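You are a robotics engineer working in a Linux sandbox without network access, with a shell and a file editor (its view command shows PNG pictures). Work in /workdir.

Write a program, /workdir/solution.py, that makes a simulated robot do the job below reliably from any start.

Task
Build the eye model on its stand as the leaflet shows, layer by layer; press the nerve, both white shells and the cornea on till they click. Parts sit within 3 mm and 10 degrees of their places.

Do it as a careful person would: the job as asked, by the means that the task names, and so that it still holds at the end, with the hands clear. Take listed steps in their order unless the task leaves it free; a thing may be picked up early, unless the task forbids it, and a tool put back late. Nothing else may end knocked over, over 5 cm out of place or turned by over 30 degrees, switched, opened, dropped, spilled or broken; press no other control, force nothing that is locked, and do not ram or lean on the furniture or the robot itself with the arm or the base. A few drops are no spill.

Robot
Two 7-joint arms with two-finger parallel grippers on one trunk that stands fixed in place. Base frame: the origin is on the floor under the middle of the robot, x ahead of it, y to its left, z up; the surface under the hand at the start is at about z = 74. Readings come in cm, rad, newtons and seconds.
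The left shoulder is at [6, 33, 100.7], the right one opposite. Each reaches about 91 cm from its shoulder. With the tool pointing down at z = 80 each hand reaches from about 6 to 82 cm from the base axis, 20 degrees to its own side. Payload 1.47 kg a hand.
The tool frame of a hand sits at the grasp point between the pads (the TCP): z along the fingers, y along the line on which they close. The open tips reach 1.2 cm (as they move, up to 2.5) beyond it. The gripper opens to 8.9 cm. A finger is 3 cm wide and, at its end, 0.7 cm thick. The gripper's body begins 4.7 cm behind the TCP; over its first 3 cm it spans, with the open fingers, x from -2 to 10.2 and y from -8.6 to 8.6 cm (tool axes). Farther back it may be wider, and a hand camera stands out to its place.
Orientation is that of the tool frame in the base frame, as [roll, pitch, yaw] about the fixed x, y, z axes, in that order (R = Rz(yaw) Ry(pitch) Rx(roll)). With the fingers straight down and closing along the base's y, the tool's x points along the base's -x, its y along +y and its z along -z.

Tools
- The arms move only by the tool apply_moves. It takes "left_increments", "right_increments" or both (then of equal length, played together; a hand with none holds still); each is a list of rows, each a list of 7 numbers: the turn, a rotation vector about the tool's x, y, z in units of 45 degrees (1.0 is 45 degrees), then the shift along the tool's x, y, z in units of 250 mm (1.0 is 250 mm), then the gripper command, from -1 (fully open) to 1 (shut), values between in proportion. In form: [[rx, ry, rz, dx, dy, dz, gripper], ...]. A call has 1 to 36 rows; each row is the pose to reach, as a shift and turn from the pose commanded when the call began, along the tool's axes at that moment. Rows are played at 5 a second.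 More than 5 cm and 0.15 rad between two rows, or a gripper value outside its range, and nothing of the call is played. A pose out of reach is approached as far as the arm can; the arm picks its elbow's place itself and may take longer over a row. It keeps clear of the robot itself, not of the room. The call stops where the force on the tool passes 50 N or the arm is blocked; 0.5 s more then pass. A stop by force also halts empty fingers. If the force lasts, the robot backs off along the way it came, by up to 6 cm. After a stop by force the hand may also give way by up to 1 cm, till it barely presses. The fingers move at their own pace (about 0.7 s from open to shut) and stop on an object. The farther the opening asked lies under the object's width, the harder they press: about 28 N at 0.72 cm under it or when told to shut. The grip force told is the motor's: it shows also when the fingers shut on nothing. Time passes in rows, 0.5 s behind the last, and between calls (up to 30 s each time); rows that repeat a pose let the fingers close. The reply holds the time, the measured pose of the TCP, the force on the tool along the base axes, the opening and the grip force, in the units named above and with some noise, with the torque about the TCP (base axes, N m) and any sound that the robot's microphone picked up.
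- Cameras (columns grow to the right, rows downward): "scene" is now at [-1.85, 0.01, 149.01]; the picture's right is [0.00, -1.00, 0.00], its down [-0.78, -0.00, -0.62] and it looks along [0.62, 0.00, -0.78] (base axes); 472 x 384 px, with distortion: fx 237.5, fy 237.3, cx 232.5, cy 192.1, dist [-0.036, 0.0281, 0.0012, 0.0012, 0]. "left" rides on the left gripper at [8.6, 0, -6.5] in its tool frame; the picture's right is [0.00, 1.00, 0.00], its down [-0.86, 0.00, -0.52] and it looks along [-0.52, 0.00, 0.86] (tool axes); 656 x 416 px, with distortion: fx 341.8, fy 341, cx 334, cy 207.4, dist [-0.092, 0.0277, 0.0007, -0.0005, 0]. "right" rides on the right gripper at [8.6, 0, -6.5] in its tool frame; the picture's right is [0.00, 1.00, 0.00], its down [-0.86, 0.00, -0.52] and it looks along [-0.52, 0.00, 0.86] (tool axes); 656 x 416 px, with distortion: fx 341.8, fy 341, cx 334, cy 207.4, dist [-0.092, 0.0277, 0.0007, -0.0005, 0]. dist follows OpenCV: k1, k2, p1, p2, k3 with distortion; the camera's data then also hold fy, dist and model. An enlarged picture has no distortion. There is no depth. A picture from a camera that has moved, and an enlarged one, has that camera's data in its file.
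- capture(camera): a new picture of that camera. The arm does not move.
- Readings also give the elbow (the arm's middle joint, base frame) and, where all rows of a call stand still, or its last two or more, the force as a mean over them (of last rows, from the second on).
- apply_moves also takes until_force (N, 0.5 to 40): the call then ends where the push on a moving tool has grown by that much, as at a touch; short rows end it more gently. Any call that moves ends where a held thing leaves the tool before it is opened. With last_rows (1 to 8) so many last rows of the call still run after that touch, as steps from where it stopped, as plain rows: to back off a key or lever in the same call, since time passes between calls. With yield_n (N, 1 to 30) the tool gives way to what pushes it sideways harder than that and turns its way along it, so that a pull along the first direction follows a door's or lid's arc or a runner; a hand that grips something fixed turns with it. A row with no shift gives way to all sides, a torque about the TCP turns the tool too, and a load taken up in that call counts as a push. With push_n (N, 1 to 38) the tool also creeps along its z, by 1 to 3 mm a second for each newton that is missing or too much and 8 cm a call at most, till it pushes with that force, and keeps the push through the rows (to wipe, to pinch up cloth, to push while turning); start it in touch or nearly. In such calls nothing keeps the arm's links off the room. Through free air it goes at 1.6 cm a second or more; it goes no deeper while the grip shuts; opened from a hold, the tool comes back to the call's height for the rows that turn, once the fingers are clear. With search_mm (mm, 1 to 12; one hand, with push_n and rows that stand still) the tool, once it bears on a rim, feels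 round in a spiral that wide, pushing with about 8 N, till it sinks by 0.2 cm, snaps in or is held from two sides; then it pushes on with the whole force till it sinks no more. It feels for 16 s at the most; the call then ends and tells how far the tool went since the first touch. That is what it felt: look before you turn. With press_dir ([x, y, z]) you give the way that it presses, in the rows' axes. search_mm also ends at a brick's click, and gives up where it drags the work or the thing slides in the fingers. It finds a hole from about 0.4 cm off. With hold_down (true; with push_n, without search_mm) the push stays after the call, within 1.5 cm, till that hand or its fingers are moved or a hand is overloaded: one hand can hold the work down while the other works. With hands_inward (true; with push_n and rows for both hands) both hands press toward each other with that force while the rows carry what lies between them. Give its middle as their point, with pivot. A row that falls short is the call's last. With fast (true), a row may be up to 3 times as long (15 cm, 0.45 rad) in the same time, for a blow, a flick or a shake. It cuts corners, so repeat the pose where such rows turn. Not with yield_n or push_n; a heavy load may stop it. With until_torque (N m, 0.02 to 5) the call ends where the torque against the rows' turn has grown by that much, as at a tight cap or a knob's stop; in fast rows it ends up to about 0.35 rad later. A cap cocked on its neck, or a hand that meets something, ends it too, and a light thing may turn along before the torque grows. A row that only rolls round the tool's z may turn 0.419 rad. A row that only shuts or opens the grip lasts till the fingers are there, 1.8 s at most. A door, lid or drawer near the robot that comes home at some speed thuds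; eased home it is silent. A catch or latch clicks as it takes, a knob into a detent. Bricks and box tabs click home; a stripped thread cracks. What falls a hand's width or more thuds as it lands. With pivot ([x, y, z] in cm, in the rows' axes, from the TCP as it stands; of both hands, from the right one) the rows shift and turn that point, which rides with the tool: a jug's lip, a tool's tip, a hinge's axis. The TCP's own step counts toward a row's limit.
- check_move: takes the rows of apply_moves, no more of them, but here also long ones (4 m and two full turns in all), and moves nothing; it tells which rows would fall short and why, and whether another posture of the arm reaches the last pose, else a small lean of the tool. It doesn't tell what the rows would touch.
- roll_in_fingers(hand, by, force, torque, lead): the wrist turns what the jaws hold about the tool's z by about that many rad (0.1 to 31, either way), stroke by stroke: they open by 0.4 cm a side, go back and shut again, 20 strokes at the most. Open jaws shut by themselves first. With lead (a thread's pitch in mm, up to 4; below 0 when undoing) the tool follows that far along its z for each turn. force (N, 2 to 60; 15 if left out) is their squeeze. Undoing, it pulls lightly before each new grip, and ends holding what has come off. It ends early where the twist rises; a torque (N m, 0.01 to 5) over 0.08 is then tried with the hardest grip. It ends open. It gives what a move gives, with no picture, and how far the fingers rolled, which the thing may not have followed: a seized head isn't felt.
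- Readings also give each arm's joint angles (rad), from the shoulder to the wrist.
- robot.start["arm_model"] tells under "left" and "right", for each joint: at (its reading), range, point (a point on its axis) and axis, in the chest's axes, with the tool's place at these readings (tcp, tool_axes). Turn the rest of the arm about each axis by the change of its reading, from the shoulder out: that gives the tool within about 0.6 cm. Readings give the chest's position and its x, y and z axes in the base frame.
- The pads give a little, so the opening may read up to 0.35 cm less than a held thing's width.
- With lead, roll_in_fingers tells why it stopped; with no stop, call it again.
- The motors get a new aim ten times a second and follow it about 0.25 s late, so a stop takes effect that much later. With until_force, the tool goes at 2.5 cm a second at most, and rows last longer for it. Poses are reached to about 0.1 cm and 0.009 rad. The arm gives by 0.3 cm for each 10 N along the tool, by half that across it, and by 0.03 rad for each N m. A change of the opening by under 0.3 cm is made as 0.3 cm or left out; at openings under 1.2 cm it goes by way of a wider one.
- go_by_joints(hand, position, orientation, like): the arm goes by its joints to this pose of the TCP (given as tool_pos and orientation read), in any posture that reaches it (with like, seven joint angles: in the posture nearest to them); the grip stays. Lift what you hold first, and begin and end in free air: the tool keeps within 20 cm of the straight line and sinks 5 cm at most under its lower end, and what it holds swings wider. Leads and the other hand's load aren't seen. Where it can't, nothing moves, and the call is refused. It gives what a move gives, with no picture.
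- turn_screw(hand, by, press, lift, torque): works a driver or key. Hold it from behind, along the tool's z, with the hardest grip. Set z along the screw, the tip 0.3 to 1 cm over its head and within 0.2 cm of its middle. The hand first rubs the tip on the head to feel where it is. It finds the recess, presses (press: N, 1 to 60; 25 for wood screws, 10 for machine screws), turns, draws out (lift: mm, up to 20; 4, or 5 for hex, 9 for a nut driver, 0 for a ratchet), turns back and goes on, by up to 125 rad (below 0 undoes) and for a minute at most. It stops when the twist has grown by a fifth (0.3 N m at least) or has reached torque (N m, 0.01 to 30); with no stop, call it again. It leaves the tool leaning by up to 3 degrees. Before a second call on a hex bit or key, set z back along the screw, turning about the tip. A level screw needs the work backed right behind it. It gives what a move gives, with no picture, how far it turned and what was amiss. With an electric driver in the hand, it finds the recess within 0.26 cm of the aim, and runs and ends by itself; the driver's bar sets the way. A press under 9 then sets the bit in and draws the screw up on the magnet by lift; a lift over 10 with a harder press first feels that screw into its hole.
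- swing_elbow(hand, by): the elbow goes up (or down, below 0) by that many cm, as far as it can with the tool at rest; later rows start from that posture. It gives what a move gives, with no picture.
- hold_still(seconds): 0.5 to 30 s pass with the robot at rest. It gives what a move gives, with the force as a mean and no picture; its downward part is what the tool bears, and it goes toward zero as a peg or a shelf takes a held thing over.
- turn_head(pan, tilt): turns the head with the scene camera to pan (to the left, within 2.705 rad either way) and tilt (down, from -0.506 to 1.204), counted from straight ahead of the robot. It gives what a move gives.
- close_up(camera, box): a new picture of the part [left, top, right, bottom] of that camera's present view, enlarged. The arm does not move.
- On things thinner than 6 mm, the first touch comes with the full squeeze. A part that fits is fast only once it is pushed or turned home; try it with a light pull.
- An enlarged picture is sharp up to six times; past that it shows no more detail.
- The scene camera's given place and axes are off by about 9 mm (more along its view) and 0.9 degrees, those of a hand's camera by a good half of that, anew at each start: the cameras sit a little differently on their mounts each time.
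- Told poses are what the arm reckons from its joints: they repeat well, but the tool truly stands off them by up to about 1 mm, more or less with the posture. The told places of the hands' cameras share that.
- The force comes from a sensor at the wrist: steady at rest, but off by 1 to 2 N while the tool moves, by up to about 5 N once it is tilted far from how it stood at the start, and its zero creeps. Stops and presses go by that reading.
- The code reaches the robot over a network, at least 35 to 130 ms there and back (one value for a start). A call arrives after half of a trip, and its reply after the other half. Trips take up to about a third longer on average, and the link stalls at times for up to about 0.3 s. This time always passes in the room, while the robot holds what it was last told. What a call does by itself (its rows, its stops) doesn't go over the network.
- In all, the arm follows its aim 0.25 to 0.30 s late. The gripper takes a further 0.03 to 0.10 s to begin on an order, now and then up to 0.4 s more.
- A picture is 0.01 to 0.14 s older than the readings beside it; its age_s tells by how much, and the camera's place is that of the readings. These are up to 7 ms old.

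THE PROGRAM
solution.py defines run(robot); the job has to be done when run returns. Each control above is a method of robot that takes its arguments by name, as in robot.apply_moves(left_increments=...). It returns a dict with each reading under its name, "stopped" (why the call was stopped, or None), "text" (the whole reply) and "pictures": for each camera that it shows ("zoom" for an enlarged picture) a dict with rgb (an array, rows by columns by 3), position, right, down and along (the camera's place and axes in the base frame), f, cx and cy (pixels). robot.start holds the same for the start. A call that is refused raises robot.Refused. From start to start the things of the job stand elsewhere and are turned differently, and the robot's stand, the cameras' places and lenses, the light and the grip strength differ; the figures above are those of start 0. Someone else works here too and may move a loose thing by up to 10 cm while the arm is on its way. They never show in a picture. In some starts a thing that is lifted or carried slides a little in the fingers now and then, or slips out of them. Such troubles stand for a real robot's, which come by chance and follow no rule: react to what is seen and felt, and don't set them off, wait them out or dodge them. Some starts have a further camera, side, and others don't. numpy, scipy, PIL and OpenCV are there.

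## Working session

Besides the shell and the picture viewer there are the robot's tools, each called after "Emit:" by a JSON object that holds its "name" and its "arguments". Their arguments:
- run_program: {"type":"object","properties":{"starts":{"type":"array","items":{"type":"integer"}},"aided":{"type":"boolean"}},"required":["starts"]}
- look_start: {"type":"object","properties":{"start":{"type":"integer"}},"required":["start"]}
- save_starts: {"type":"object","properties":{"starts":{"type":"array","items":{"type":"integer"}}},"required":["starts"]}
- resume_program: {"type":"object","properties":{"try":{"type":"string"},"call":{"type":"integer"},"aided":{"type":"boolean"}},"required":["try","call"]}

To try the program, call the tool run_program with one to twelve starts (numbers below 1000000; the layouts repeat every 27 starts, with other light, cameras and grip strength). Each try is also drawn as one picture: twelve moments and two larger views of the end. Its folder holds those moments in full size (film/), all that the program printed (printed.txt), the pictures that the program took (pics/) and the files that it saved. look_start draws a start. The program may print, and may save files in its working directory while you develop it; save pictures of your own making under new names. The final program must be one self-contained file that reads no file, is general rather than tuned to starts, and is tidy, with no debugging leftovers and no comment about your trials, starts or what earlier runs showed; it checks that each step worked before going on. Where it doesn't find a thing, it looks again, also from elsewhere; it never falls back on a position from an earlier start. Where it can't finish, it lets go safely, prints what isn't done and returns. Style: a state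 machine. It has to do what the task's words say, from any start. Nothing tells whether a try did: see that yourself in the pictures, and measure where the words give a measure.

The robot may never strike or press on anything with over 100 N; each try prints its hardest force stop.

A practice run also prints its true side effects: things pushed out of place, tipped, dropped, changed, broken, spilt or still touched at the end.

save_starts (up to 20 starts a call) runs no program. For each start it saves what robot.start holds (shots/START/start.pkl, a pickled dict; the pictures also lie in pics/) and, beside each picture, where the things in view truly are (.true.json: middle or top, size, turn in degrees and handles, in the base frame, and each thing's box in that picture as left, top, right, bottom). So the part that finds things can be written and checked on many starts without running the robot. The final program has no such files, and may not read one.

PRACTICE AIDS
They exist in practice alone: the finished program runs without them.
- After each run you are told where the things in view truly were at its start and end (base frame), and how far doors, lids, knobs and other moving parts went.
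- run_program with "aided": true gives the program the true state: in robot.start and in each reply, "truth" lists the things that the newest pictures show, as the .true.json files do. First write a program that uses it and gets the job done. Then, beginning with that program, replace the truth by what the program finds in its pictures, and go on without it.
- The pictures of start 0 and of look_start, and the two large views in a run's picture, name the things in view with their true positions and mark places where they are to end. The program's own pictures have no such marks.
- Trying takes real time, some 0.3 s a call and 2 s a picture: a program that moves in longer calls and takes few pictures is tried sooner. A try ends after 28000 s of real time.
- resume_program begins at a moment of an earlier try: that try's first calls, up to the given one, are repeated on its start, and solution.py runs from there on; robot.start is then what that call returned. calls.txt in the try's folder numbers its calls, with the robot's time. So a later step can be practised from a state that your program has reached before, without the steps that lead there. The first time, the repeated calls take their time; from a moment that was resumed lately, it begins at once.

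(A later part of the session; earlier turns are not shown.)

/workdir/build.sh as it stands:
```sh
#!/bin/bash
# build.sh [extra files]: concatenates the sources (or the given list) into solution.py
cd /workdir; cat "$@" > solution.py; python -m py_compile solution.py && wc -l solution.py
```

```bash
cd /workdir && cat src/60_*.py exp/logger.py exp/devrun.py
```

```text
# ---------------------------------------------------------------- the job

PATIENCE = 8  # how often a state may be entered for one part
FIRMEST = 47.5  # newtons
# Where the left camera surveys the table from (x, y, z, lean); the last ones only when something is missing.
VANTAGES = ((44, 27, 108, -15), (50, 10, 106, -5), (36, 4, 106, -20), (40, 44, 108, -10))


class Job:
    """The state machine. Each state is a method that does one step and returns the next state."""

    def __init__(self, robot):
        self.link, self.scene = Link(robot), Scene()
        self.hands = [Hand(self.link, side) for side in HANDS]
        self.hand = self.hands[0]
        self.views, self.goal, self.presses, self.faults = [], None, 0, []
        self.visits = collections.Counter()

    def run(self):
        state = self.begin
        while state and self.visits[self.scene.done, state.__name__] < PATIENCE:
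            self.visits[self.scene.done, state.__name__] += 1
            log('>', state.__name__, self.hand.side)  #dev
            try:
                state = state()
            except Slipped:
                state = self.recover
            except (Stuck, self.link.robot.Refused) as e:
                log('STUCK', repr(e)[:200], self.hand.stopped)  #dev
                state = self.regroup
        self.finish()

    @property
    def part(self):
        return PARTS[self.scene.done]

    @property
    def other_hand(self):
        return self.hands[self.hand is self.hands[0]]

    def tries(self, state):
        return self.visits[self.scene.done, state.__name__]

    # ---- moving

    def travel(self, goal, opening=None, hand=None):
        """Takes the hand to the goal by a free way; tells whether there was one."""
        hand = hand or self.hand
        if not hand.held:
            hand.asked = min(WIDEST if opening is None else opening, WIDEST)
        for way in itertools.islice(routes(self.scene, hand, goal), 2):
            if hand.reaches(*way):
                arrived = hand.go(*way)
                if hand.stopped:
                    raise Stuck
                return arrived or hand.go(goal)
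            log('no reach', goal.at, len(way), hand.joints)  #dev
        return False

    def park(self, hand, tidy=False):
        """Takes the hand out of the way. There its arm is set straight again if the elbow has wandered."""
        goal = Pose((42, 32 * hand.sign, 100), tool_axes(25 * hand.sign))
        if not hand.is_at(goal) and not self.travel(goal, hand=hand):
            hand.go(raised(hand, hand.pose, max(self.scene.table + 24 - hand.pose.at[2], 0)))
            tidy = True
        if tidy or abs(hand.joints[2]) > 0.45 or abs(hand.joints[4]) > 1:
            hand.go_by_joints(goal)

    def use(self, hand):
        if hand is not self.hand or abs(hand.joints[2]) > 0.8:
            self.park(self.hand)
        self.hand = hand

    def let_go(self):
        hand = self.hand
        self.scene.loose[self.part.name], hand.held = hand.pose @ hand.held, None
        hand.set_fingers(self.part.width + 0.65)
        hand.withdraw(raised(hand, hand.pose, 4.0))

    def put_down(self):
        part, scene, hand = self.part, self.scene, self.hand
        for _, pose in itertools.islice(placements(scene, hand, part, hand.held, spot_for(scene, hand, part), 1.0), 8):
            pose = pose.shifted(UP * release_height(scene, part, pose))
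            if self.travel(raised(hand, pose, 2.0)):
                hand.go(pose, step=0.25, until_force=4)
                log('put down', (hand.pose @ hand.held).centre, hand.pose.at - pose.at, pose.axes[:, 2])  #dev
                return self.let_go()
        raise Stuck

    # ---- measuring

    def look_at(self, *bodies):
        """Enlarged pictures from two sides of the first body; a list of them for each body."""
        rounds, target = [], bodies[0]
        for _ in range(2):
            eyes = [views[0].eye for views in rounds]
            poses = lookouts(self.scene, self.hand, target.centre, 17 + target.shape.reach, eyes)
            if any(self.travel(pose) for _, pose in itertools.islice(poses, 4)):
                rounds.append([self.hand.zoom(body, 1.8) for body in bodies])
        if not rounds:
            raise Stuck
        return [list(views) for views in zip(*rounds)]

    def overview(self, hand):
        """Wide pictures of the hand's side of the table."""
        views, again = [], self.tries(self.survey)
        for x, y, z, lean in VANTAGES[:2 if again < 3 else 4]:
            axes = tool_axes(10 * again * hand.sign, lean)
            if self.travel(Pose(vec(x, y * hand.sign, z) - axes @ CAMERA.at, axes), hand=hand):
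                views.append(hand.look())
        self.park(hand)
        if views and hand.camera.white is None:
            calibrate_roughly(hand.camera, views)
            hand.camera.white = table_colour(views, self.scene.table)
        return views

    def calibrate(self, hand, wide_views):
        """Finds the camera's mount from its pictures of the fingers and the stand, and so the table's height."""
        self.use(hand)
        stand = self.scene.on_stand("stand")
        views, = self.look_at(stand)
        stand = search(stand, views, 1.5, 0)
        if stand.support > 0.5:
            views += [view for view in wide_views if share_in_view(stand, view) > 0.9 and fit(stand, [view]).support > 0.5]
            stand = calibrate(hand.camera, [*wide_views, hand.look()], Body("stand", stand.centre), views)
            self.scene.foot = stand.at_height(0)
            self.scene.table, hand.camera.calibrated = self.scene.foot[2], True
        log('calibrated', hand.camera.mount.at, len(views), error(stand))  #dev

    def measure_held(self):
        """Finds how the part lies in the fingers. Its distance from the camera shows poorly,
        so that is changed only as far as a slide shows sideways too."""
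        hand = self.hand
        view = hand.zoom(hand.pose @ hand.held, 1.0)
        guess = hand.pose @ hand.held
        found = search(guess, [view], 0.8, 30, self.scene.others())
        if found.support < 0.5:
            found = search(guess, [view], 1.2, 100, self.scene.others())
        ray, shift = unit(guess.centre - view.eye), found.centre - guess.centre
        along = shift @ ray
        trusted = max(1.5 * norm(shift - along * ray), abs(along) - 0.2)
        if found.support > 0.4:
            hand.held = hand.pose.inverse() @ Body(found.name, found.centre - ray * (along - np.clip(along, -trusted, trusted)), found.axis)
        log('held', hand.held.centre, hand.held.axis, 'along', along, found.support, hand.opening)  #dev

    def measure_seat(self):
        """The part in its seat, centred on its guide as the camera shows that now."""
        scene, hand = self.scene, self.hand
        guide = next(body for body in scene.built() if body.name == self.part.guide)
        view = hand.zoom(guide, 0.8)
        found = search(guide, [view], 0.4, 0, [*scene.others(guide.name), hand.pose @ hand.held])
        ray = found.centre - view.eye
        shift = view.eye + ray * (guide.centre - view.eye)[2] / ray[2] - guide.centre
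        log('guide', guide.name, shift, found.centre - guide.centre, found.support)  #dev
        sound = found.support > 0.55 and norm(shift) < 0.3
        return Body(self.part.name, scene.seat(self.part).centre + shift * sound)

    def aim(self, seat):
        """Corrects the goal for how the part lies in the fingers now."""
        held = self.hand.held
        axes = swing(self.goal.axes @ held.axis, UP) @ self.goal.axes
        self.goal = Pose(seat.centre - axes @ held.centre, axes)

    # ---- states: finding

    def begin(self):
        for hand in self.hands:
            hand.go_by_joints(Pose((40, 30 * hand.sign, 103), tool_axes(25 * hand.sign)))
        return self.survey

    def survey(self):
        """Looks over the whole table and finds everything anew."""
        scene = self.scene
        overviews = {hand: self.overview(hand) for hand in (self.hand, self.other_hand)}
        views = [view for own in overviews.values() for view in own]
        if not views or not scene.find_model(views):
            return self.survey
        scene.boards = find_boards(views, scene.table)
        scene.chart(views)
        for hand, own in overviews.items():
            if own and not hand.camera.calibrated:
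                self.calibrate(hand, own)
        if not all(hand.camera.calibrated for hand in self.hands):
            return self.survey
        scene.find_parts(views, [part.name for part in PARTS[scene.done + bool(self.hand.held):]])
        scene.chart(views)
        log('boards', *[vec(*pose.at, heading(pose.axes[:, 0])) for pose, _ in scene.boards])  #dev
        return self.carry if self.hand.held else self.choose

    def choose(self):
        """Gives the next part to the nearer hand, or, if that has failed with it again and again, to the other."""
        if self.scene.done == len(PARTS):
            return None
        body = self.scene.loose.get(self.part.name)
        if body is None:
            return self.survey
        near, far = sorted(self.hands, key=lambda hand: norm(hand.shoulder - body.centre))
        self.use(far if self.tries(self.choose) % 4 == 0 and norm(level(far.shoulder - body.centre)) < 70 else near)
        return self.inspect

    def inspect(self):
        """Measures the part from close by."""
        scene, guess = self.scene, self.scene.loose[self.part.name]
        self.views, = self.look_at(guess)
        body = search(guess, self.views, *((0.7, 10) if scene.giver else (1.5, 180)), scene.others(guess.name))
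        if body.name in REVERSIBLE and body.tilt() > 90:
            body.axis = -body.axis
        log('inspect', body.name, body.axis, body.support, credit(body, self.views), error(body))  #dev
        if scene.giver and body.support < 0.3:
            return self.take_back
        mistaken = body.name == "back shell" and search(Body("front shell", body.centre), self.views, 1.5, 180).merit > body.merit
        if not scene.giver and (mistaken or body.support < 0.5 or credit(body, self.views) < 0.25):
            scene.doubts.append(guess)
            return self.survey
        scene.loose[body.name] = body
        return self.verify if norm(body.centre - scene.seat(self.part).centre) < 0.5 else self.pick

    # ---- states: taking

    def pick(self):
        part, scene, hand = self.part, self.scene, self.hand
        body = scene.loose[part.name]
        for pose, opening in itertools.islice(grasps(scene, hand, part, body), 12):
            hover = raised(hand, pose, 4.0)
            if hand.reaches(hover, pose) and self.travel(hover, opening + 1):
                break
        else:
            raise Stuck
        log('grasp', (pose.inverse() @ body).centre, (pose.inverse() @ body).axis, pose.axes[:, 2], hand.winding(pose)[0], opening, hand.joints)  #dev
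        view, others = hand.zoom(body, 0.8), scene.others(body.name)
        still = fit(body, [view], others, slack=(0.15, 3))
        log('still', still.centre - body.centre, still.support)  #dev
        if still.support < 0.6 * body.support or norm(np.cross(still.centre - body.centre, unit(body.centre - view.eye))) > 0.25:
            return self.inspect
        now = fit(body, [*self.views, view], others, slack=(0.3, 5))
        pose, hand.asked = pose.shifted(now.centre - body.centre), opening
        hand.go(raised(hand, pose, 1.5))
        hand.go(pose, step=0.4, until_force=8)
        hand.set_fingers(part.width - 1.0)
        log('shut', hand.pose.at - pose.at, hand.opening, hand._read('finger_force'), hand.force)  #dev
        if abs(hand.opening - part.width + 0.1) > 0.5:
            hand.set_fingers(opening)
            hand.withdraw(hover)
            return self.inspect
        hand.held = hand.pose.inverse() @ now
        del scene.loose[part.name]
        if scene.giver:
            giver = scene.giver
            scene.giver = giver.held = None
            giver.set_fingers(part.width + 1.5)
            giver.go(giver.pose.shifted(-8 * giver.pose.axes[:, 2]))
            self.park(giver)
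        else:
            hand.go(hover, step=1.5)
        return self.carry

    def carry(self):
        """Brings the part over the model, or, if it is held the wrong way for that, on to a better hold."""
        part, scene, hand = self.part, self.scene, self.hand
        self.measure_held()
        if angle(hand.held.axis, -UP) > STEEPEST:
            top_covered = part is NERVE and part.shape.height / 2 - hand.held.centre @ hand.held.axis > 1.6
            return self.relay if top_covered else self.hand_over
        for cost, self.goal in itertools.islice(placements(scene, hand, part, hand.held, scene.seat(part), part.drop), 6):
            if cost < RELAY_COST + 5 * self.tries(self.carry) and self.travel(raised(hand, self.goal, 8.0)):
                log('place', cost, release_height(scene, part, self.goal), self.goal.axes[:, 2], hand.winding(self.goal)[0], hand.joints)  #dev
                return self.align
        return self.relay

    def hand_over(self):
        """Holds the part out for the other hand, which then takes it as it would from the table."""
        scene, giver = self.scene, self.hand
        if not any(self.travel(pose) for pose in offerings(scene, giver)):
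            return self.relay
        self.measure_held()
        log('offer', giver.pose.axes[2], giver.joints)  #dev
        scene.loose[self.part.name], scene.giver = giver.pose @ giver.held, giver
        self.hand = self.other_hand
        return self.inspect

    def take_back(self):
        """Gives up a handover."""
        self.park(self.hand)
        self.hand, self.scene.giver = self.scene.giver, None
        del self.scene.loose[self.part.name]
        return self.relay

    def relay(self):
        """Puts the part on the table, to take it anew."""
        self.put_down()
        return self.choose

    # ---- states: placing

    def align(self):
        """Comes down over the model in stages, measuring both the model and the part in the fingers."""
        part, scene, hand = self.part, self.scene, self.hand
        views = []
        for height in (8.0, 3.5):
            if not hand.is_at(raised(hand, self.goal, height)) and not hand.go(raised(hand, self.goal, height)):
                raise Stuck
            self.measure_held()
            views.append(hand.zoom(scene.model(), 0.5))
            if not scene.track_model(views[-1:], [hand.pose @ hand.held]):
                return self.survey
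            self.aim(scene.seat(part))
        seat = self.measure_seat()
        self.aim(seat)
        hand.go(self.goal.shifted(UP * (1.7 + release_height(scene, part, self.goal))), step=1.5)
        self.measure_held()
        self.aim(seat)
        height = release_height(scene, part, self.goal)
        self.goal = self.goal.shifted(UP * height)
        if height > part.drop + 0.3 * self.tries(self.align) or not hand.go(self.goal.shifted(UP * 1.3), step=1.0):
            log('replan', height)  #dev
            hand.go(raised(hand, hand.pose, 5.0))
            return self.carry
        return self.lower

    def lower(self):
        """Lowers the part into its seat. One that clicks is steered home by its chamfers, or feels for its hole."""
        part, hand, goal = self.part, self.hand, self.goal
        rest, self.link.clicked, self.presses = hand.force, False, 0
        if hand.go(goal.shifted(UP * 0.6), step=0.2, until_force=5):
            hand.go(goal, step=0.15, until_force=5)
        log('lowered', hand.pose.at - goal.at, hand.force - rest, bool(hand.stopped))  #dev
        if part.clicks or hand.pose.at[2] > goal.at[2] + 0.25:
            hand.stopped = None
            hand.bear_down(12 if part.clicks else 4, rest, goal.at[2] - 0.25)
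        if hand.pose.at[2] > goal.at[2] + 0.45:
            hand.feel_for_hole()
            log('felt', hand.pose.at - goal.at, hand.force - rest, hand.link.readings['text'][-250:].replace('\n', '|'))  #dev
            hand.bear_down(0, rest, goal.at[2])
        if hand.pose.at[2] > goal.at[2] + 0.45 and self.tries(self.lower) < 3:
            hand.withdraw(raised(hand, goal, 8.0))
            return self.align
        log('seated', hand.pose.at - goal.at, self.link.clicked)  #dev
        self.let_go()
        return self.verify

    def verify(self):
        """Looks at how the part sits. It is then pressed, passed or taken off again."""
        part, scene = self.part, self.scene
        self.views, model_views = self.look_at(scene.seat(part), scene.model())
        if not scene.track_model(model_views, [scene.seat(part)]):
            return self.survey
        seat, others = scene.seat(part), scene.others(part.name)
        body = search(seat, self.views, 0.8, 30, others)
        if body.support < 0.55:
            body = search(seat, self.views, 2.0, 180, others)
        log('verify', body.name, body.centre - seat.centre, body.tilt(), body.support, error(body))  #dev
        if body.support < 0.45:
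            return self.survey
        scene.loose[part.name] = body
        proud = 0.2 if part.clicks and not self.link.clicked else 0.0
        shift = body.centre - seat.centre
        misfit = max(norm(shift - UP * np.clip(shift[2], 0, proud)) / 0.3, body.tilt() / 10)
        if part.clicks and not self.link.clicked and misfit < 2 and self.presses < 3:
            return self.press
        if misfit < 0.75 or misfit < 1.1 and (self.presses or part.clicks):
            return self.accept
        return self.press if misfit < 4 and self.presses < 2 and not part.clicks else self.pick

    def press(self):
        """Presses a part on till it clicks, or settles one that only lies in place with a light push."""
        part, scene = self.part, self.scene
        self.use(min(self.hands, key=lambda hand: next(pressings(scene, hand, part), (np.inf,))[0] + 6 * (hand is not self.hand)))
        hand, floor = self.hand, scene.seat(part).at_height(part.press_at)[2]
        clear = max(scene.seat(part).at_height(part.shape.height)[2] - floor, 0) + 3.0
        for _, pose in itertools.islice(pressings(scene, hand, part), 6):
            if self.travel(raised(hand, pose, clear), part.press_opening):
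                break
        else:
            raise Stuck
        foot = scene.foot
        if not scene.track_model([hand.zoom(scene.model(), 0.5)], [scene.seat(part)]):
            return self.verify
        pose = pose.shifted(scene.foot - foot)
        hand.go(pose.shifted(UP * 1.3), step=1.5)
        rest, self.presses = hand.force, self.presses + 1
        hand.go(pose.shifted(-UP * 0.2), step=0.2, until_force=3)
        log('touch', hand.pose.at - pose.at, pose.axes[:, 2])  #dev
        hand.stopped = None
        hand.bear_down(FIRMEST if part.clicks and hand.pose.at[2] < pose.at[2] + 0.7 else 6, rest, pose.at[2] - 0.6)
        log('pressed', hand.pose.at - pose.at, self.link.clicked)  #dev
        hand.withdraw(raised(hand, pose, clear))
        return self.verify

    def accept(self):
        if self.part.clicks and not self.link.clicked:
            self.faults.append(f"no click was heard from the {self.part.name}")
        del self.scene.loose[self.part.name]
        self.scene.done += 1
        self.link.clicked, self.presses = False, 0
        return self.choose

    # ---- states: trouble

    def recover(self):
        """After a slip the part is looked for on the model if it fell over that, else all over the table."""
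        hand = self.hand
        lost, hand.held = hand.pose @ hand.held, None
        log('SLIPPED', lost.centre, hand.opening)  #dev
        hand.withdraw(raised(hand, hand.pose, 3.0))
        return self.verify if norm(level(lost.centre - self.scene.foot)) < 2.5 else self.survey

    def regroup(self):
        """Lifts the hand clear, sets its arm straight and looks anew."""
        self.hand.withdraw(raised(self.hand, self.hand.pose, 3.0))
        self.park(self.hand, tidy=True)
        return self.take_back if self.scene.giver else self.survey

    def finish(self):
        """Puts down what is still held, clears the hands and tells what isn't done."""
        giver, self.scene.giver = self.scene.giver, None
        for self.hand in sorted(self.hands, key=lambda hand: (hand is giver, hand is not self.hand)):
            try:
                if self.hand.held:
                    self.scene.loose.pop(self.part.name, None)
                    self.put_down()
                self.park(self.hand)
            except (Slipped, Stuck, self.link.robot.Refused):
                self.faults.append(f"the {self.hand.side} hand couldn't be cleared")
        self.faults += [f"the {part.name} isn't in place" for part in PARTS[self.scene.done:]]
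        print("Not done: " + "; ".join(self.faults) + "." if self.faults else "The eye model is built; all four clicks were heard.")


def run(robot):
    Job(robot).run()
import pickle, time
np.set_printoptions(suppress=True, linewidth=200, precision=2)
class Logger:
    """dev only: records calls and pictures"""
    def __init__(s, robot):
        s.r=robot; s.start=robot.start; s.Refused=robot.Refused; s.tag=''; s.f=open('log.pkl','wb'); s.n=0; s.read={k:v for k,v in robot.start.items() if k not in('pictures','text')}
        pickle.dump(dict(call='start',reply=robot.start),s.f); s.truth={}; s.note(robot.start)
    def note(s,r):
        for t in r.get('truth') or []: s.truth[NAMES.get(t['name'],t['name'])]=t
    def __getattr__(s,name):
        def call(**kw):
            r=getattr(s.r,name)(**kw); s.n+=1; s.note(r)
            if 'left_tool_pos' in r: s.read={k:v for k,v in r.items() if k not in('pictures','text')}
            pickle.dump(dict(call=name,n=s.n,kw=kw,reply=dict(r),tag=s.tag,read=s.read),s.f); s.f.flush()
            return r
        return call
NAMES={'model stand':'stand','choroid cup':'choroid','retina cup':'retina','vitreous body':'vitreous','model lens':'lens','ciliary ring':'ring','iris disc':'iris','optic nerve':'nerve','back sclera shell':'back shell','front sclera shell':'front shell','cornea':'cornea'}



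ROBOT=None
def log(*a):
    def f(x):
        if isinstance(x,(float,np.floating)): return '%.2f'%x
        if isinstance(x,(list,np.ndarray)): return '['+' '.join('%.2f'%v for v in x)+']'
        return str(x)
    line='%.0f #%d '%(ROBOT.read['time'],ROBOT.n)+' '.join(map(f,a))
    open('dev.txt','a').write(line+'\n')
def error(body):
    t=ROBOT.truth.get(body.name)
    return 'at [%.1f %.1f %.1f] t%.0f '%(*body.centre,body.tilt())+('err [%.2f %.2f %.2f] tilt %s'%(*(body.centre-t['centre']),t['tilt']) if t else '')
PATIENCE=5
def run(robot):
    global ROBOT
    ROBOT=robot=Logger(robot)
    try: Job(robot).run()
    except Exception:
        import traceback; print(traceback.format_exc()[-700:]); log(traceback.format_exc())
```

```bash
cd /workdir && ./build.sh src/*.py exp/logger.py exp/devrun.py
```

```text
1778 solution.py
```

Emit:
{"name": "run_program", "arguments": {"starts": [27,28,30,32], "aided": true}}

```text
start 27: the program ran to its end; ended at 302 s after 218 calls; force stops 0; side effects: none; picture: runs/010_start27/film.png
truly, at the start (base frame, cm): model stand middle [50.6, -2.8, 75.2], turned -33.0 degrees; choroid cup middle [64.6, 14.9, 76.4], turned 61.0 degrees; retina cup middle [67.7, -14.4, 75.6], turned 78.0 degrees; vitreous body middle [50.7, -22.5, 76.2], turned -14.0 degrees; model lens middle [50.5, -17.2, 76.0], turned -90.0 degrees; ciliary ring middle [49.4, 21.5, 75.2], turned -62.0 degrees; iris disc middle [57.2, 13.9, 75.8], turned -98.0 degrees; optic nerve middle [59.1, 24.8, 75.6], turned -126.0 degrees; back sclera shell middle [66.4, 24.8, 76.5], turned -161.0 degrees; front sclera shell middle [66.0, -29.2, 75.8], turned 106.0 degrees; cornea middle [51.3, -29.7, 75.5], turned 165.0 degrees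; left model board middle [58.8, 18.2, 74.9], turned -98.0 degrees; right model board middle [56.7, -21.7, 74.8], turned -90.0 degrees; orange t-shirt middle [55.2, 43.7, 76.8], its own corners (two of the hem, then the upper outer ends) [[48.9, 45.5, 74.2], [51.7, 36.8, 74.2], [54.8, 34.1, 74.1], [50.8, 51.9, 74.1]], the middle of its top edge [65.1, 41.6, 74.2], 20% lying open
truly, at the end (base frame, cm): model stand middle [50.6, -2.8, 75.2], turned -33.0 degrees; choroid cup middle [64.6, 14.9, 76.4], turned 61.0 degrees; retina cup middle [67.7, -14.4, 75.6], turned 78.0 degrees; vitreous body middle [50.7, -22.5, 76.2], turned -14.0 degrees; model lens middle [50.5, -17.2, 76.0], turned -90.0 degrees; ciliary ring middle [49.4, 21.5, 75.2], turned -62.0 degrees; optic nerve middle [50.6, -2.8, 77.7], turned 171.0 degrees; back sclera shell middle [66.4, 24.8, 76.5], turned -161.0 degrees; front sclera shell middle [64.0, -2.2, 75.3], turned 128.0 degrees; cornea middle [51.3, -29.7, 75.5], turned 165.0 degrees; orange t-shirt middle [55.2, 43.7, 76.8], its own corners (two of the hem, then the upper outer ends) [[48.9, 45.5, 74.2], [51.7, 36.8, 74.2], [54.8, 34.1, 74.1], [50.8, 51.9, 74.1]], the middle of its top edge [65.1, 41.6, 74.2], 20% lying open; right model board middle [56.7, -21.7, 74.8], turned -90.0 degrees; left model board middle [58.8, 18.2, 74.9], turned -98.0 degrees
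Not done: the back shell isn't in place; the choroid isn't in place; the retina isn't in place; the vitreous isn't in place; the lens isn't in place; the ring isn't in place; the iris isn't in place; the front shell isn't in place; the cornea isn't in place.

start 28: the program ran to its end; ended at 334 s after 318 calls; force stops 0; side effects: none; picture: runs/010_start28/film.png
truly, at the start (base frame, cm): model stand middle [64.7, -2.7, 75.2], turned -2.0 degrees; choroid cup middle [69.6, 8.6, 76.2], turned -36.0 degrees; retina cup middle [69.2, -17.7, 76.2], turned -95.0 degrees; vitreous body middle [63.2, -17.1, 76.2], turned -95.0 degrees; model lens middle [57.5, -16.6, 76.0], turned -95.0 degrees; ciliary ring middle [54.0, 10.2, 75.3], turned -163.0 degrees; iris disc middle [62.0, 11.5, 75.8], turned -85.0 degrees; optic nerve middle [44.5, 19.5, 74.8], turned 20.0 degrees; back sclera shell middle [64.9, 22.1, 76.5], turned -70.0 degrees; front sclera shell middle [63.6, -26.8, 76.1], turned -175.0 degrees; cornea middle [54.9, -29.3, 75.5], turned 145.0 degrees; right model board middle [63.3, -21.7, 74.8], turned -95.0 degrees; orange t-shirt middle [60.2, 43.7, 76.8], its own corners (two of the hem, then the upper outer ends) [[53.9, 45.5, 74.2], [56.7, 36.8, 74.2], [59.8, 34.1, 74.1], [55.8, 51.9, 74.1]], the middle of its top edge [70.1, 41.6, 74.2], 20% lying open
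truly, at the end (base frame, cm): model stand middle [64.7, -2.7, 75.2], turned -2.0 degrees; choroid cup middle [64.6, -2.6, 81.8], turned -46.0 degrees; retina cup middle [64.6, -2.6, 82.1], turned -76.0 degrees; vitreous body middle [64.6, -2.6, 82.4], turned -86.0 degrees; model lens middle [57.5, -16.6, 76.0], turned -95.0 degrees; ciliary ring middle [54.0, 10.2, 75.3], turned -163.0 degrees; iris disc middle [62.0, 11.5, 75.8], turned -85.0 degrees; back sclera shell middle [64.7, -2.7, 81.1], turned -91.0 degrees; front sclera shell middle [63.6, -26.8, 76.1], turned -175.0 degrees; cornea middle [54.9, -29.3, 75.5], turned 145.0 degrees; eye model leaflet middle [85.6, -0.5, 87.3], turned -92.0 degrees; left model board middle [62.6, 16.1, 74.9], turned -85.0 degrees; right model board middle [63.3, -21.7, 74.8], turned -95.0 degrees; orange t-shirt middle [60.2, 43.7, 76.8], its own corners (two of the hem, then the upper outer ends) [[53.9, 45.5, 74.2], [56.7, 36.8, 74.2], [59.8, 34.1, 74.1], [55.8, 51.9, 74.1]], the middle of its top edge [70.1, 41.6, 74.2], 20% lying open
Not done: the right hand couldn't be cleared; the lens isn't in place; the ring isn't in place; the iris isn't in place; the front shell isn't in place; the cornea isn't in place.

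start 30: the program ran to its end; ended at 339 s after 338 calls; force stops 0; side effects: eye vitreous is still touched; picture: runs/010_start30/film.png
truly, at the start (base frame, cm): model stand middle [60.4, -2.2, 75.2], turned 73.0 degrees; choroid cup middle [75.3, 16.2, 76.2], turned 103.0 degrees; retina cup middle [63.3, -28.9, 76.2], turned 29.0 degrees; vitreous body middle [67.3, -17.2, 76.2], turned -90.0 degrees; model lens middle [61.6, -17.1, 76.0], turned -90.0 degrees; ciliary ring middle [68.0, 21.5, 75.3], turned 67.0 degrees; iris disc middle [66.3, 13.2, 75.8], turned -93.0 degrees; optic nerve middle [59.2, 16.5, 75.6], turned 25.0 degrees; back sclera shell middle [76.6, 25.2, 76.5], turned 71.0 degrees; front sclera shell middle [72.0, -29.0, 76.1], turned -170.0 degrees; cornea middle [65.2, -22.1, 75.5], turned -101.0 degrees; right model board middle [67.8, -21.7, 74.8], turned -90.0 degrees; left model board middle [67.5, 17.6, 74.9], turned -93.0 degrees
truly, at the end (base frame, cm): model stand middle [60.4, -2.2, 75.2], turned 73.0 degrees; choroid cup middle [60.5, -2.2, 81.8], turned 83.0 degrees; retina cup middle [60.5, -2.2, 82.1], turned 54.0 degrees; vitreous body middle [60.6, -2.3, 85.1], turned -80.0 degrees; model lens middle [61.6, -17.1, 76.0], turned -90.0 degrees; ciliary ring middle [68.0, 21.5, 75.3], turned 67.0 degrees; iris disc middle [66.3, 13.2, 75.8], turned -93.0 degrees; optic nerve middle [60.4, -2.2, 77.7], turned 78.0 degrees; back sclera shell middle [60.4, -2.2, 81.1], turned 51.0 degrees; front sclera shell middle [72.0, -29.0, 76.1], turned -170.0 degrees; cornea middle [65.2, -22.1, 75.5], turned -101.0 degrees; right model board middle [67.8, -21.7, 74.8], turned -90.0 degrees; left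 model board middle [67.5, 17.6, 74.9], turned -93.0 degrees; eye model leaflet middle [91.9, -0.6, 87.3], turned -91.0 degrees; orange t-shirt middle [65.2, 43.7, 76.8], its own corners (two of the hem, then the upper outer ends) [[58.9, 45.5, 74.2], [61.8, 36.8, 74.2], [64.8, 34.1, 74.1], [60.8, 51.9, 74.1]], the middle of its top edge [75.2, 41.6, 74.2], 20% lying open
Not done: the right hand couldn't be cleared; the vitreous isn't in place; the lens isn't in place; the ring isn't in place; the iris isn't in place; the front shell isn't in place; the cornea isn't in place.

start 32: the program ran to its end; ended at 355 s after 317 calls; force stops 0; side effects: eye vitreous is still touched; picture: runs/010_start32/film.png
truly, at the start (base frame, cm): model stand middle [47.9, 7.0, 75.2], turned 177.0 degrees; choroid cup middle [66.3, 16.9, 75.8], turned -11.0 degrees; retina cup middle [65.1, -11.0, 76.2], turned 46.0 degrees; vitreous body middle [54.6, -2.8, 76.2], turned 15.0 degrees; model lens middle [49.8, -6.3, 76.0], turned -89.0 degrees; ciliary ring middle [53.5, 27.9, 75.3], turned 144.0 degrees; iris disc middle [55.7, 21.8, 75.8], turned -90.0 degrees; optic nerve middle [61.6, 21.7, 75.6], turned -110.0 degrees; back sclera shell middle [65.6, 30.2, 76.5], turned -142.0 degrees; front sclera shell middle [48.9, -13.7, 76.3], turned 78.0 degrees; cornea middle [48.3, -2.7, 75.5], turned -164.0 degrees; left model board middle [56.7, 26.3, 74.9], turned -90.0 degrees; right model board middle [56.1, -10.6, 74.8], turned -89.0 degrees; orange t-shirt middle [55.2, 53.7, 76.8], its own corners (two of the hem, then the upper outer ends) [[48.9, 55.5, 74.2], [51.8, 46.8, 74.2], [54.8, 44.1, 74.1], [50.8, 61.9, 74.1]], the middle of its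 top edge [65.2, 51.6, 74.2], 20% lying open
truly, at the end (base frame, cm): model stand middle [47.9, 7.0, 75.2], turned 177.0 degrees; choroid cup middle [47.9, 7.0, 81.8], turned -118.0 degrees; retina cup middle [48.0, 7.0, 82.1], turned 77.0 degrees; vitreous body middle [48.0, 6.9, 85.8], turned 30.0 degrees; model lens middle [49.8, -6.3, 76.0], turned -89.0 degrees; ciliary ring middle [53.5, 27.9, 75.3], turned 144.0 degrees; iris disc middle [55.7, 21.8, 75.8], turned -90.0 degrees; back sclera shell middle [47.9, 7.0, 81.1], turned -178.0 degrees; front sclera shell middle [48.9, -13.7, 76.3], turned 78.0 degrees; cornea middle [48.3, -2.7, 75.5], turned -164.0 degrees; right model board middle [56.1, -10.6, 74.8], turned -89.0 degrees; left model board middle [56.7, 26.3, 74.9], turned -90.0 degrees; orange t-shirt middle [55.2, 53.7, 76.8], its own corners (two of the hem, then the upper outer ends) [[48.9, 55.5, 74.2], [51.8, 46.8, 74.2], [54.8, 44.1, 74.1], [50.8, 61.9, 74.1]], the middle of its top edge [65.2, 51.6, 74.2], 20% lying open; eye model leaflet middle [84.6, 1.3, 87.3], turned -93.0 degrees
Not done: the right hand couldn't be cleared; the vitreous isn't in place; the lens isn't in place; the ring isn't in place; the iris isn't in place; the front shell isn't in place; the cornea isn't in place.
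```

```bash
cd /workdir && cat runs/010_start27/dev.txt | cut -c1-220
```

```text
0 #0 > begin left
4 #2 > survey left
19 #18 model [50.51 -2.65 75.32] 0.77
28 #25 calibrated [8.51 0.31 -6.32] 2 at [50.5 -2.9 75.2] t0 err [-0.10 -0.06 -0.02] tilt 0
36 #34 calibrated [8.55 0.33 -6.96] 3 at [50.7 -2.6 75.3] t0 err [0.12 0.17 0.06] tilt 0
36 #34 found nerve 0.70 at [59.1 24.7 75.6] t90 err [-0.02 -0.14 0.00] tilt 90
36 #34 found choroid 0.56 at [64.6 14.9 76.2] t11 err [0.04 0.02 -0.15] tilt 10
36 #34 found retina 0.66 at [67.7 -14.1 75.9] t15 err [0.02 0.27 0.29] tilt 16
36 #34 found iris 0.77 at [57.1 13.9 76.1] t2 err [-0.14 -0.01 0.32] tilt 0
36 #34 found ring 0.61 at [49.3 21.3 75.3] t24 err [-0.08 -0.16 0.11] tilt 26
36 #34 found front shell 0.75 at [66.2 -28.9 76.0] t11 err [0.18 0.27 0.17] tilt 11
36 #34 found back shell 0.42 at [66.2 -28.8 73.4] t5 err [-0.20 -53.64 -3.10] tilt 0
36 #34 found vitreous 0.69 at [50.8 -22.2 76.5] t1 err [0.13 0.27 0.34] tilt 0
36 #34 found lens 0.88 at [50.7 -17.0 76.1] t6 err [0.16 0.23 0.08] tilt 0
36 #34 found cornea 0.86 at [51.4 -29.4 75.7] t6 err [0.14 0.31 0.15] tilt 0
36 #34 boards [56.63 -21.41 74.80 0.22] [58.63 18.41 74.80 -8.08]
36 #34 > choose right
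53 #36 > inspect left
57 #42 inspect nerve [-0.82 0.57 0.00] 0.84 0.71 at [59.0 24.7 75.6] t90 err [-0.07 -0.09 -0.04] tilt 90
57 #42 > pick left
57 #42 option 2.20
60 #45 grasp [-1.41 -0.00 1.95] [-1.00 -0.00 -0.00] [-0.00 0.00 -1.00] 154.46 3.00 [0.76 0.56 -0.66 1.87 0.44 0.86 -0.74]
60 #46 still [-0.04 -0.00 -0.03] 0.81
66 #49 shut [0.05 -0.03 -0.02] 1.52 25.30 [0.00 0.00 -0.30]
67 #50 > carry left
67 #51 held [-1.50 0.02 1.95] [-1.00 -0.00 -0.01] along 0.24 0.74 1.52
67 #51 > hand_over left
74 #55 held [-1.50 0.02 1.95] [-1.00 -0.00 -0.01] along 0.00 0.00 1.52
74 #55 offer [-1.00 0.00 0.00] [0.47 0.41 -0.38 2.28 1.75 1.65 0.50]
74 #55 > inspect right
80 #61 inspect nerve [-0.00 -0.01 1.00] 0.74 0.74 at [48.1 2.2 94.1] t0 err [0.05 0.20 -0.04] tilt 0
80 #61 > pick right
80 #61 option 13.05
84 #64 grasp [0.31 0.00 2.90] [-0.26 -0.00 -0.97] [0.00 -0.25 -0.97] 134.99 3.00 [0.97 0.42 -0.25 1.36 -0.09 1.54 -0.82]
84 #65 still [-0.07 -0.14 -0.08] 0.79
89 #68 shut [-0.02 -0.01 -0.08] 1.52 24.80 [-0.10 -0.20 0.20]
103 #74 > carry right
103 #75 held [0.25 0.01 2.85] [-0.29 -0.01 -0.96] along 0.23 0.83 1.52
107 #77 place 1.79 0.00 [0.29 -0.01 -0.96] 39.70 [0.73 0.18 -0.08 2.14 -0.30 0.61 -2.27]
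107 #77 > align right
107 #78 held [0.24 0.02 2.86] [-0.29 -0.01 -0.96] along 0.21 0.82 1.52
107 #79 track [-0.05 0.04 -0.05] 0.84
108 #81 held [0.24 0.01 2.86] [-0.29 -0.01 -0.96] along 0.20 0.79 1.52
108 #82 track [-0.01 -0.02 0.04] 0.85
108 #83 guide stand [-0.01 -0.02 0.00] [-0.00 -0.02 -0.01] 0.83
110 #85 held [0.23 0.01 2.87] [-0.29 -0.01 -0.96] along 0.16 0.79 1.52
111 #86 > lower right
114 #88 lowered [-0.00 0.02 0.13] [1.10 -0.40 2.10] False
115 #89  bear [-0.20 -1.50 6.70] [50.07 -2.56 80.66] 5.10 False None
116 #90  bear [-0.10 -1.50 9.10] [50.05 -2.57 80.64] 8.50 False None
117 #91  bear [-0.20 -1.80 13.00] [50.14 -2.63 80.55] 4.02 True None
119 #92  bear [2.60 0.60 3.70] [50.15 -2.63 80.55] 5.19 True None
120 #93  bear [1.20 -0.60 3.30] [50.16 -2.62 80.55] 5.19 True None
121 #94  bear [2.40 -0.10 1.80] [50.16 -2.62 80.55] 5.19 True None
121 #94 seated [0.11 -0.01 0.01] True
124 #96 > verify right
128 #104 track [0.03 0.00 0.02] 0.87
128 #104 verify nerve [0.04 -0.03 -0.02] 0.35 0.80 at [50.7 -2.6 77.7] t0 err [0.13 0.15 0.02] tilt 0
128 #104 > accept right
128 #104 > choose right
128 #104 > inspect right
133 #110 inspect back shell [-0.06 -0.01 1.00] 0.54 0.54 at [66.2 -29.0 73.2] t4 err [-0.24 -53.76 -3.28] tilt 0
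133 #110 > pick right
133 #110 option 78.26
140 #113 grasp [-0.00 0.00 3.15] [0.00 -0.00 -1.00] [0.06 0.01 -1.00] 34.85 7.30 [0.21 0.59 -0.18 1.74 0.16 0.77 -2.64]
140 #114 still [0.18 -0.07 0.03] 0.71
145 #117 shut [0.04 0.04 -0.04] 5.88 27.20 [-0.40 0.20 0.70]
146 #118 > carry right
146 #119 held [-1.06 -0.03 2.42] [0.92 0.02 -0.40] along 0.17 0.52 5.88
146 #119 > hand_over right
151 #123 held [-1.09 -0.06 2.49] [0.90 0.04 -0.43] along 0.08 0.45 5.88
151 #123 offer [0.92 0.02 -0.40] [0.04 0.26 0.20 2.28 1.48 1.06 -2.49]
151 #123 > inspect left
164 #130 inspect back shell [0.01 -0.03 1.00] 0.17 0.05 at [47.6 -2.1 87.7] t2 err [-18.79 -26.94 11.15] tilt 0
164 #130 > take_back left
172 #133 > relay right
178 #136 put down [64.47 -3.30 76.98] [-0.02 -0.05 -0.02] [0.36 -0.23 -0.90]
181 #138 > choose right
181 #138 > inspect right
185 #144 inspect back shell [0.15 0.07 -0.99] 0.62 0.44 at [63.9 -2.2 75.7] t171 err [-2.46 -26.97 -0.78] tilt 0
185 #144 > survey right
199 #160 model [50.63 -2.74 77.08] 0.78
199 #160 found choroid 0.58 at [64.7 14.9 76.3] t11 err [0.06 0.01 -0.13] tilt 10
199 #160 found retina 0.67 at [67.7 -14.2 75.9] t15 err [0.04 0.24 0.27] tilt 16
199 #160 found iris 0.76 at [57.1 13.9 76.0] t2 err [-0.09 -0.02 0.24] tilt 0
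199 #160 found ring 0.59 at [49.3 21.3 75.3] t24 err [-0.08 -0.15 0.10] tilt 26
199 #160 found front shell 0.50 at [94.6 20.9 78.4] t33 err [30.59 23.12 3.08] tilt 0
199 #160 found back shell 0.43 at [81.7 -32.8 75.9] t102 err [15.30 -57.58 -0.63] tilt 0
199 #160 found vitreous 0.72 at [50.9 -22.2 76.6] t1 err [0.16 0.26 0.37] tilt 0
199 #160 found lens 0.88 at [50.7 -17.0 76.1] t4 err [0.19 0.22 0.10] tilt 0
199 #160 found cornea 0.87 at [51.5 -29.4 75.8] t3 err [0.16 0.34 0.34] tilt 0
199 #160 boards [56.88 -21.43 74.86 0.29] [58.75 18.20 74.86 -8.34]
199 #160 > choose right
199 #160 > inspect right
226 #167 inspect back shell [0.03 0.56 0.83] 0.19 0.18 at [81.5 -30.5 74.3] t34 err [15.05 -55.32 -2.22] tilt 0
226 #167 > survey right
248 #184 model [50.64 -2.64 77.00] 0.68
248 #184 found choroid 0.52 at [64.5 15.0 76.6] t4 err [-0.12 0.15 0.18] tilt 10
248 #184 found retina 0.73 at [67.8 -14.2 75.9] t14 err [0.08 0.23 0.30] tilt 16
248 #184 found iris 0.79 at [57.1 13.9 76.1] t2 err [-0.12 0.01 0.27] tilt 0
248 #184 found ring 0.57 at [49.3 21.4 75.2] t9 err [-0.11 -0.13 -0.04] tilt 26
248 #184 found front shell 0.79 at [64.2 -2.1 75.3] t0 err [0.15 0.07 -0.02] tilt 0
248 #184 found back shell 0.39 at [86.5 -27.4 76.0] t133 err [20.09 -52.23 -0.51] tilt 0
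248 #184 found vitreous 0.70 at [50.9 -22.2 76.6] t1 err [0.16 0.28 0.40] tilt 0
248 #184 found lens 0.88 at [50.7 -17.0 76.1] t4 err [0.19 0.23 0.08] tilt 0
248 #184 found cornea 0.87 at [51.5 -29.4 75.7] t4 err [0.17 0.30 0.23] tilt 0
248 #184 boards [56.88 -21.42 74.86 0.22] [58.75 18.21 74.86 -8.34]
248 #184 > choose right
248 #184 > inspect right
273 #189 inspect back shell [0.53 0.01 0.85] 0.46 0.43 at [86.5 -26.4 77.1] t32 err [20.05 -51.22 0.61] tilt 0
273 #189 > survey right
302 #218 model [83.68 -17.79 75.61] 0.30
302 #218 model [50.68 -2.74 77.04] 0.71
302 #218 found choroid 0.51 at [64.7 14.9 76.2] t15 err [0.11 -0.04 -0.19] tilt 10
302 #218 found retina 0.71 at [67.8 -14.3 75.6] t16 err [0.13 0.12 0.01] tilt 16
302 #218 found iris 0.74 at [57.1 13.9 76.1] t2 err [-0.13 0.00 0.25] tilt 0
302 #218 found ring 0.51 at [49.3 21.4 75.5] t25 err [-0.11 -0.10 0.27] tilt 26
302 #218 found front shell 0.79 at [64.2 -2.1 75.2] t0 err [0.16 0.06 -0.06] tilt 0
302 #218 found back shell 0.38 at [94.0 -32.9 72.7] t78 err [27.62 -57.70 -3.81] tilt 0
302 #218 found vitreous 0.77 at [50.8 -22.3 76.5] t1 err [0.09 0.20 0.33] tilt 0
302 #218 found lens 0.81 at [50.6 -17.0 76.1] t3 err [0.14 0.15 0.12] tilt 0
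302 #218 found cornea 0.85 at [51.5 -29.5 75.7] t2 err [0.17 0.22 0.17] tilt 0
302 #218 boards [56.88 -21.47 74.86 0.11] [58.76 18.21 74.86 -8.24]
302 #218 > choose right
```

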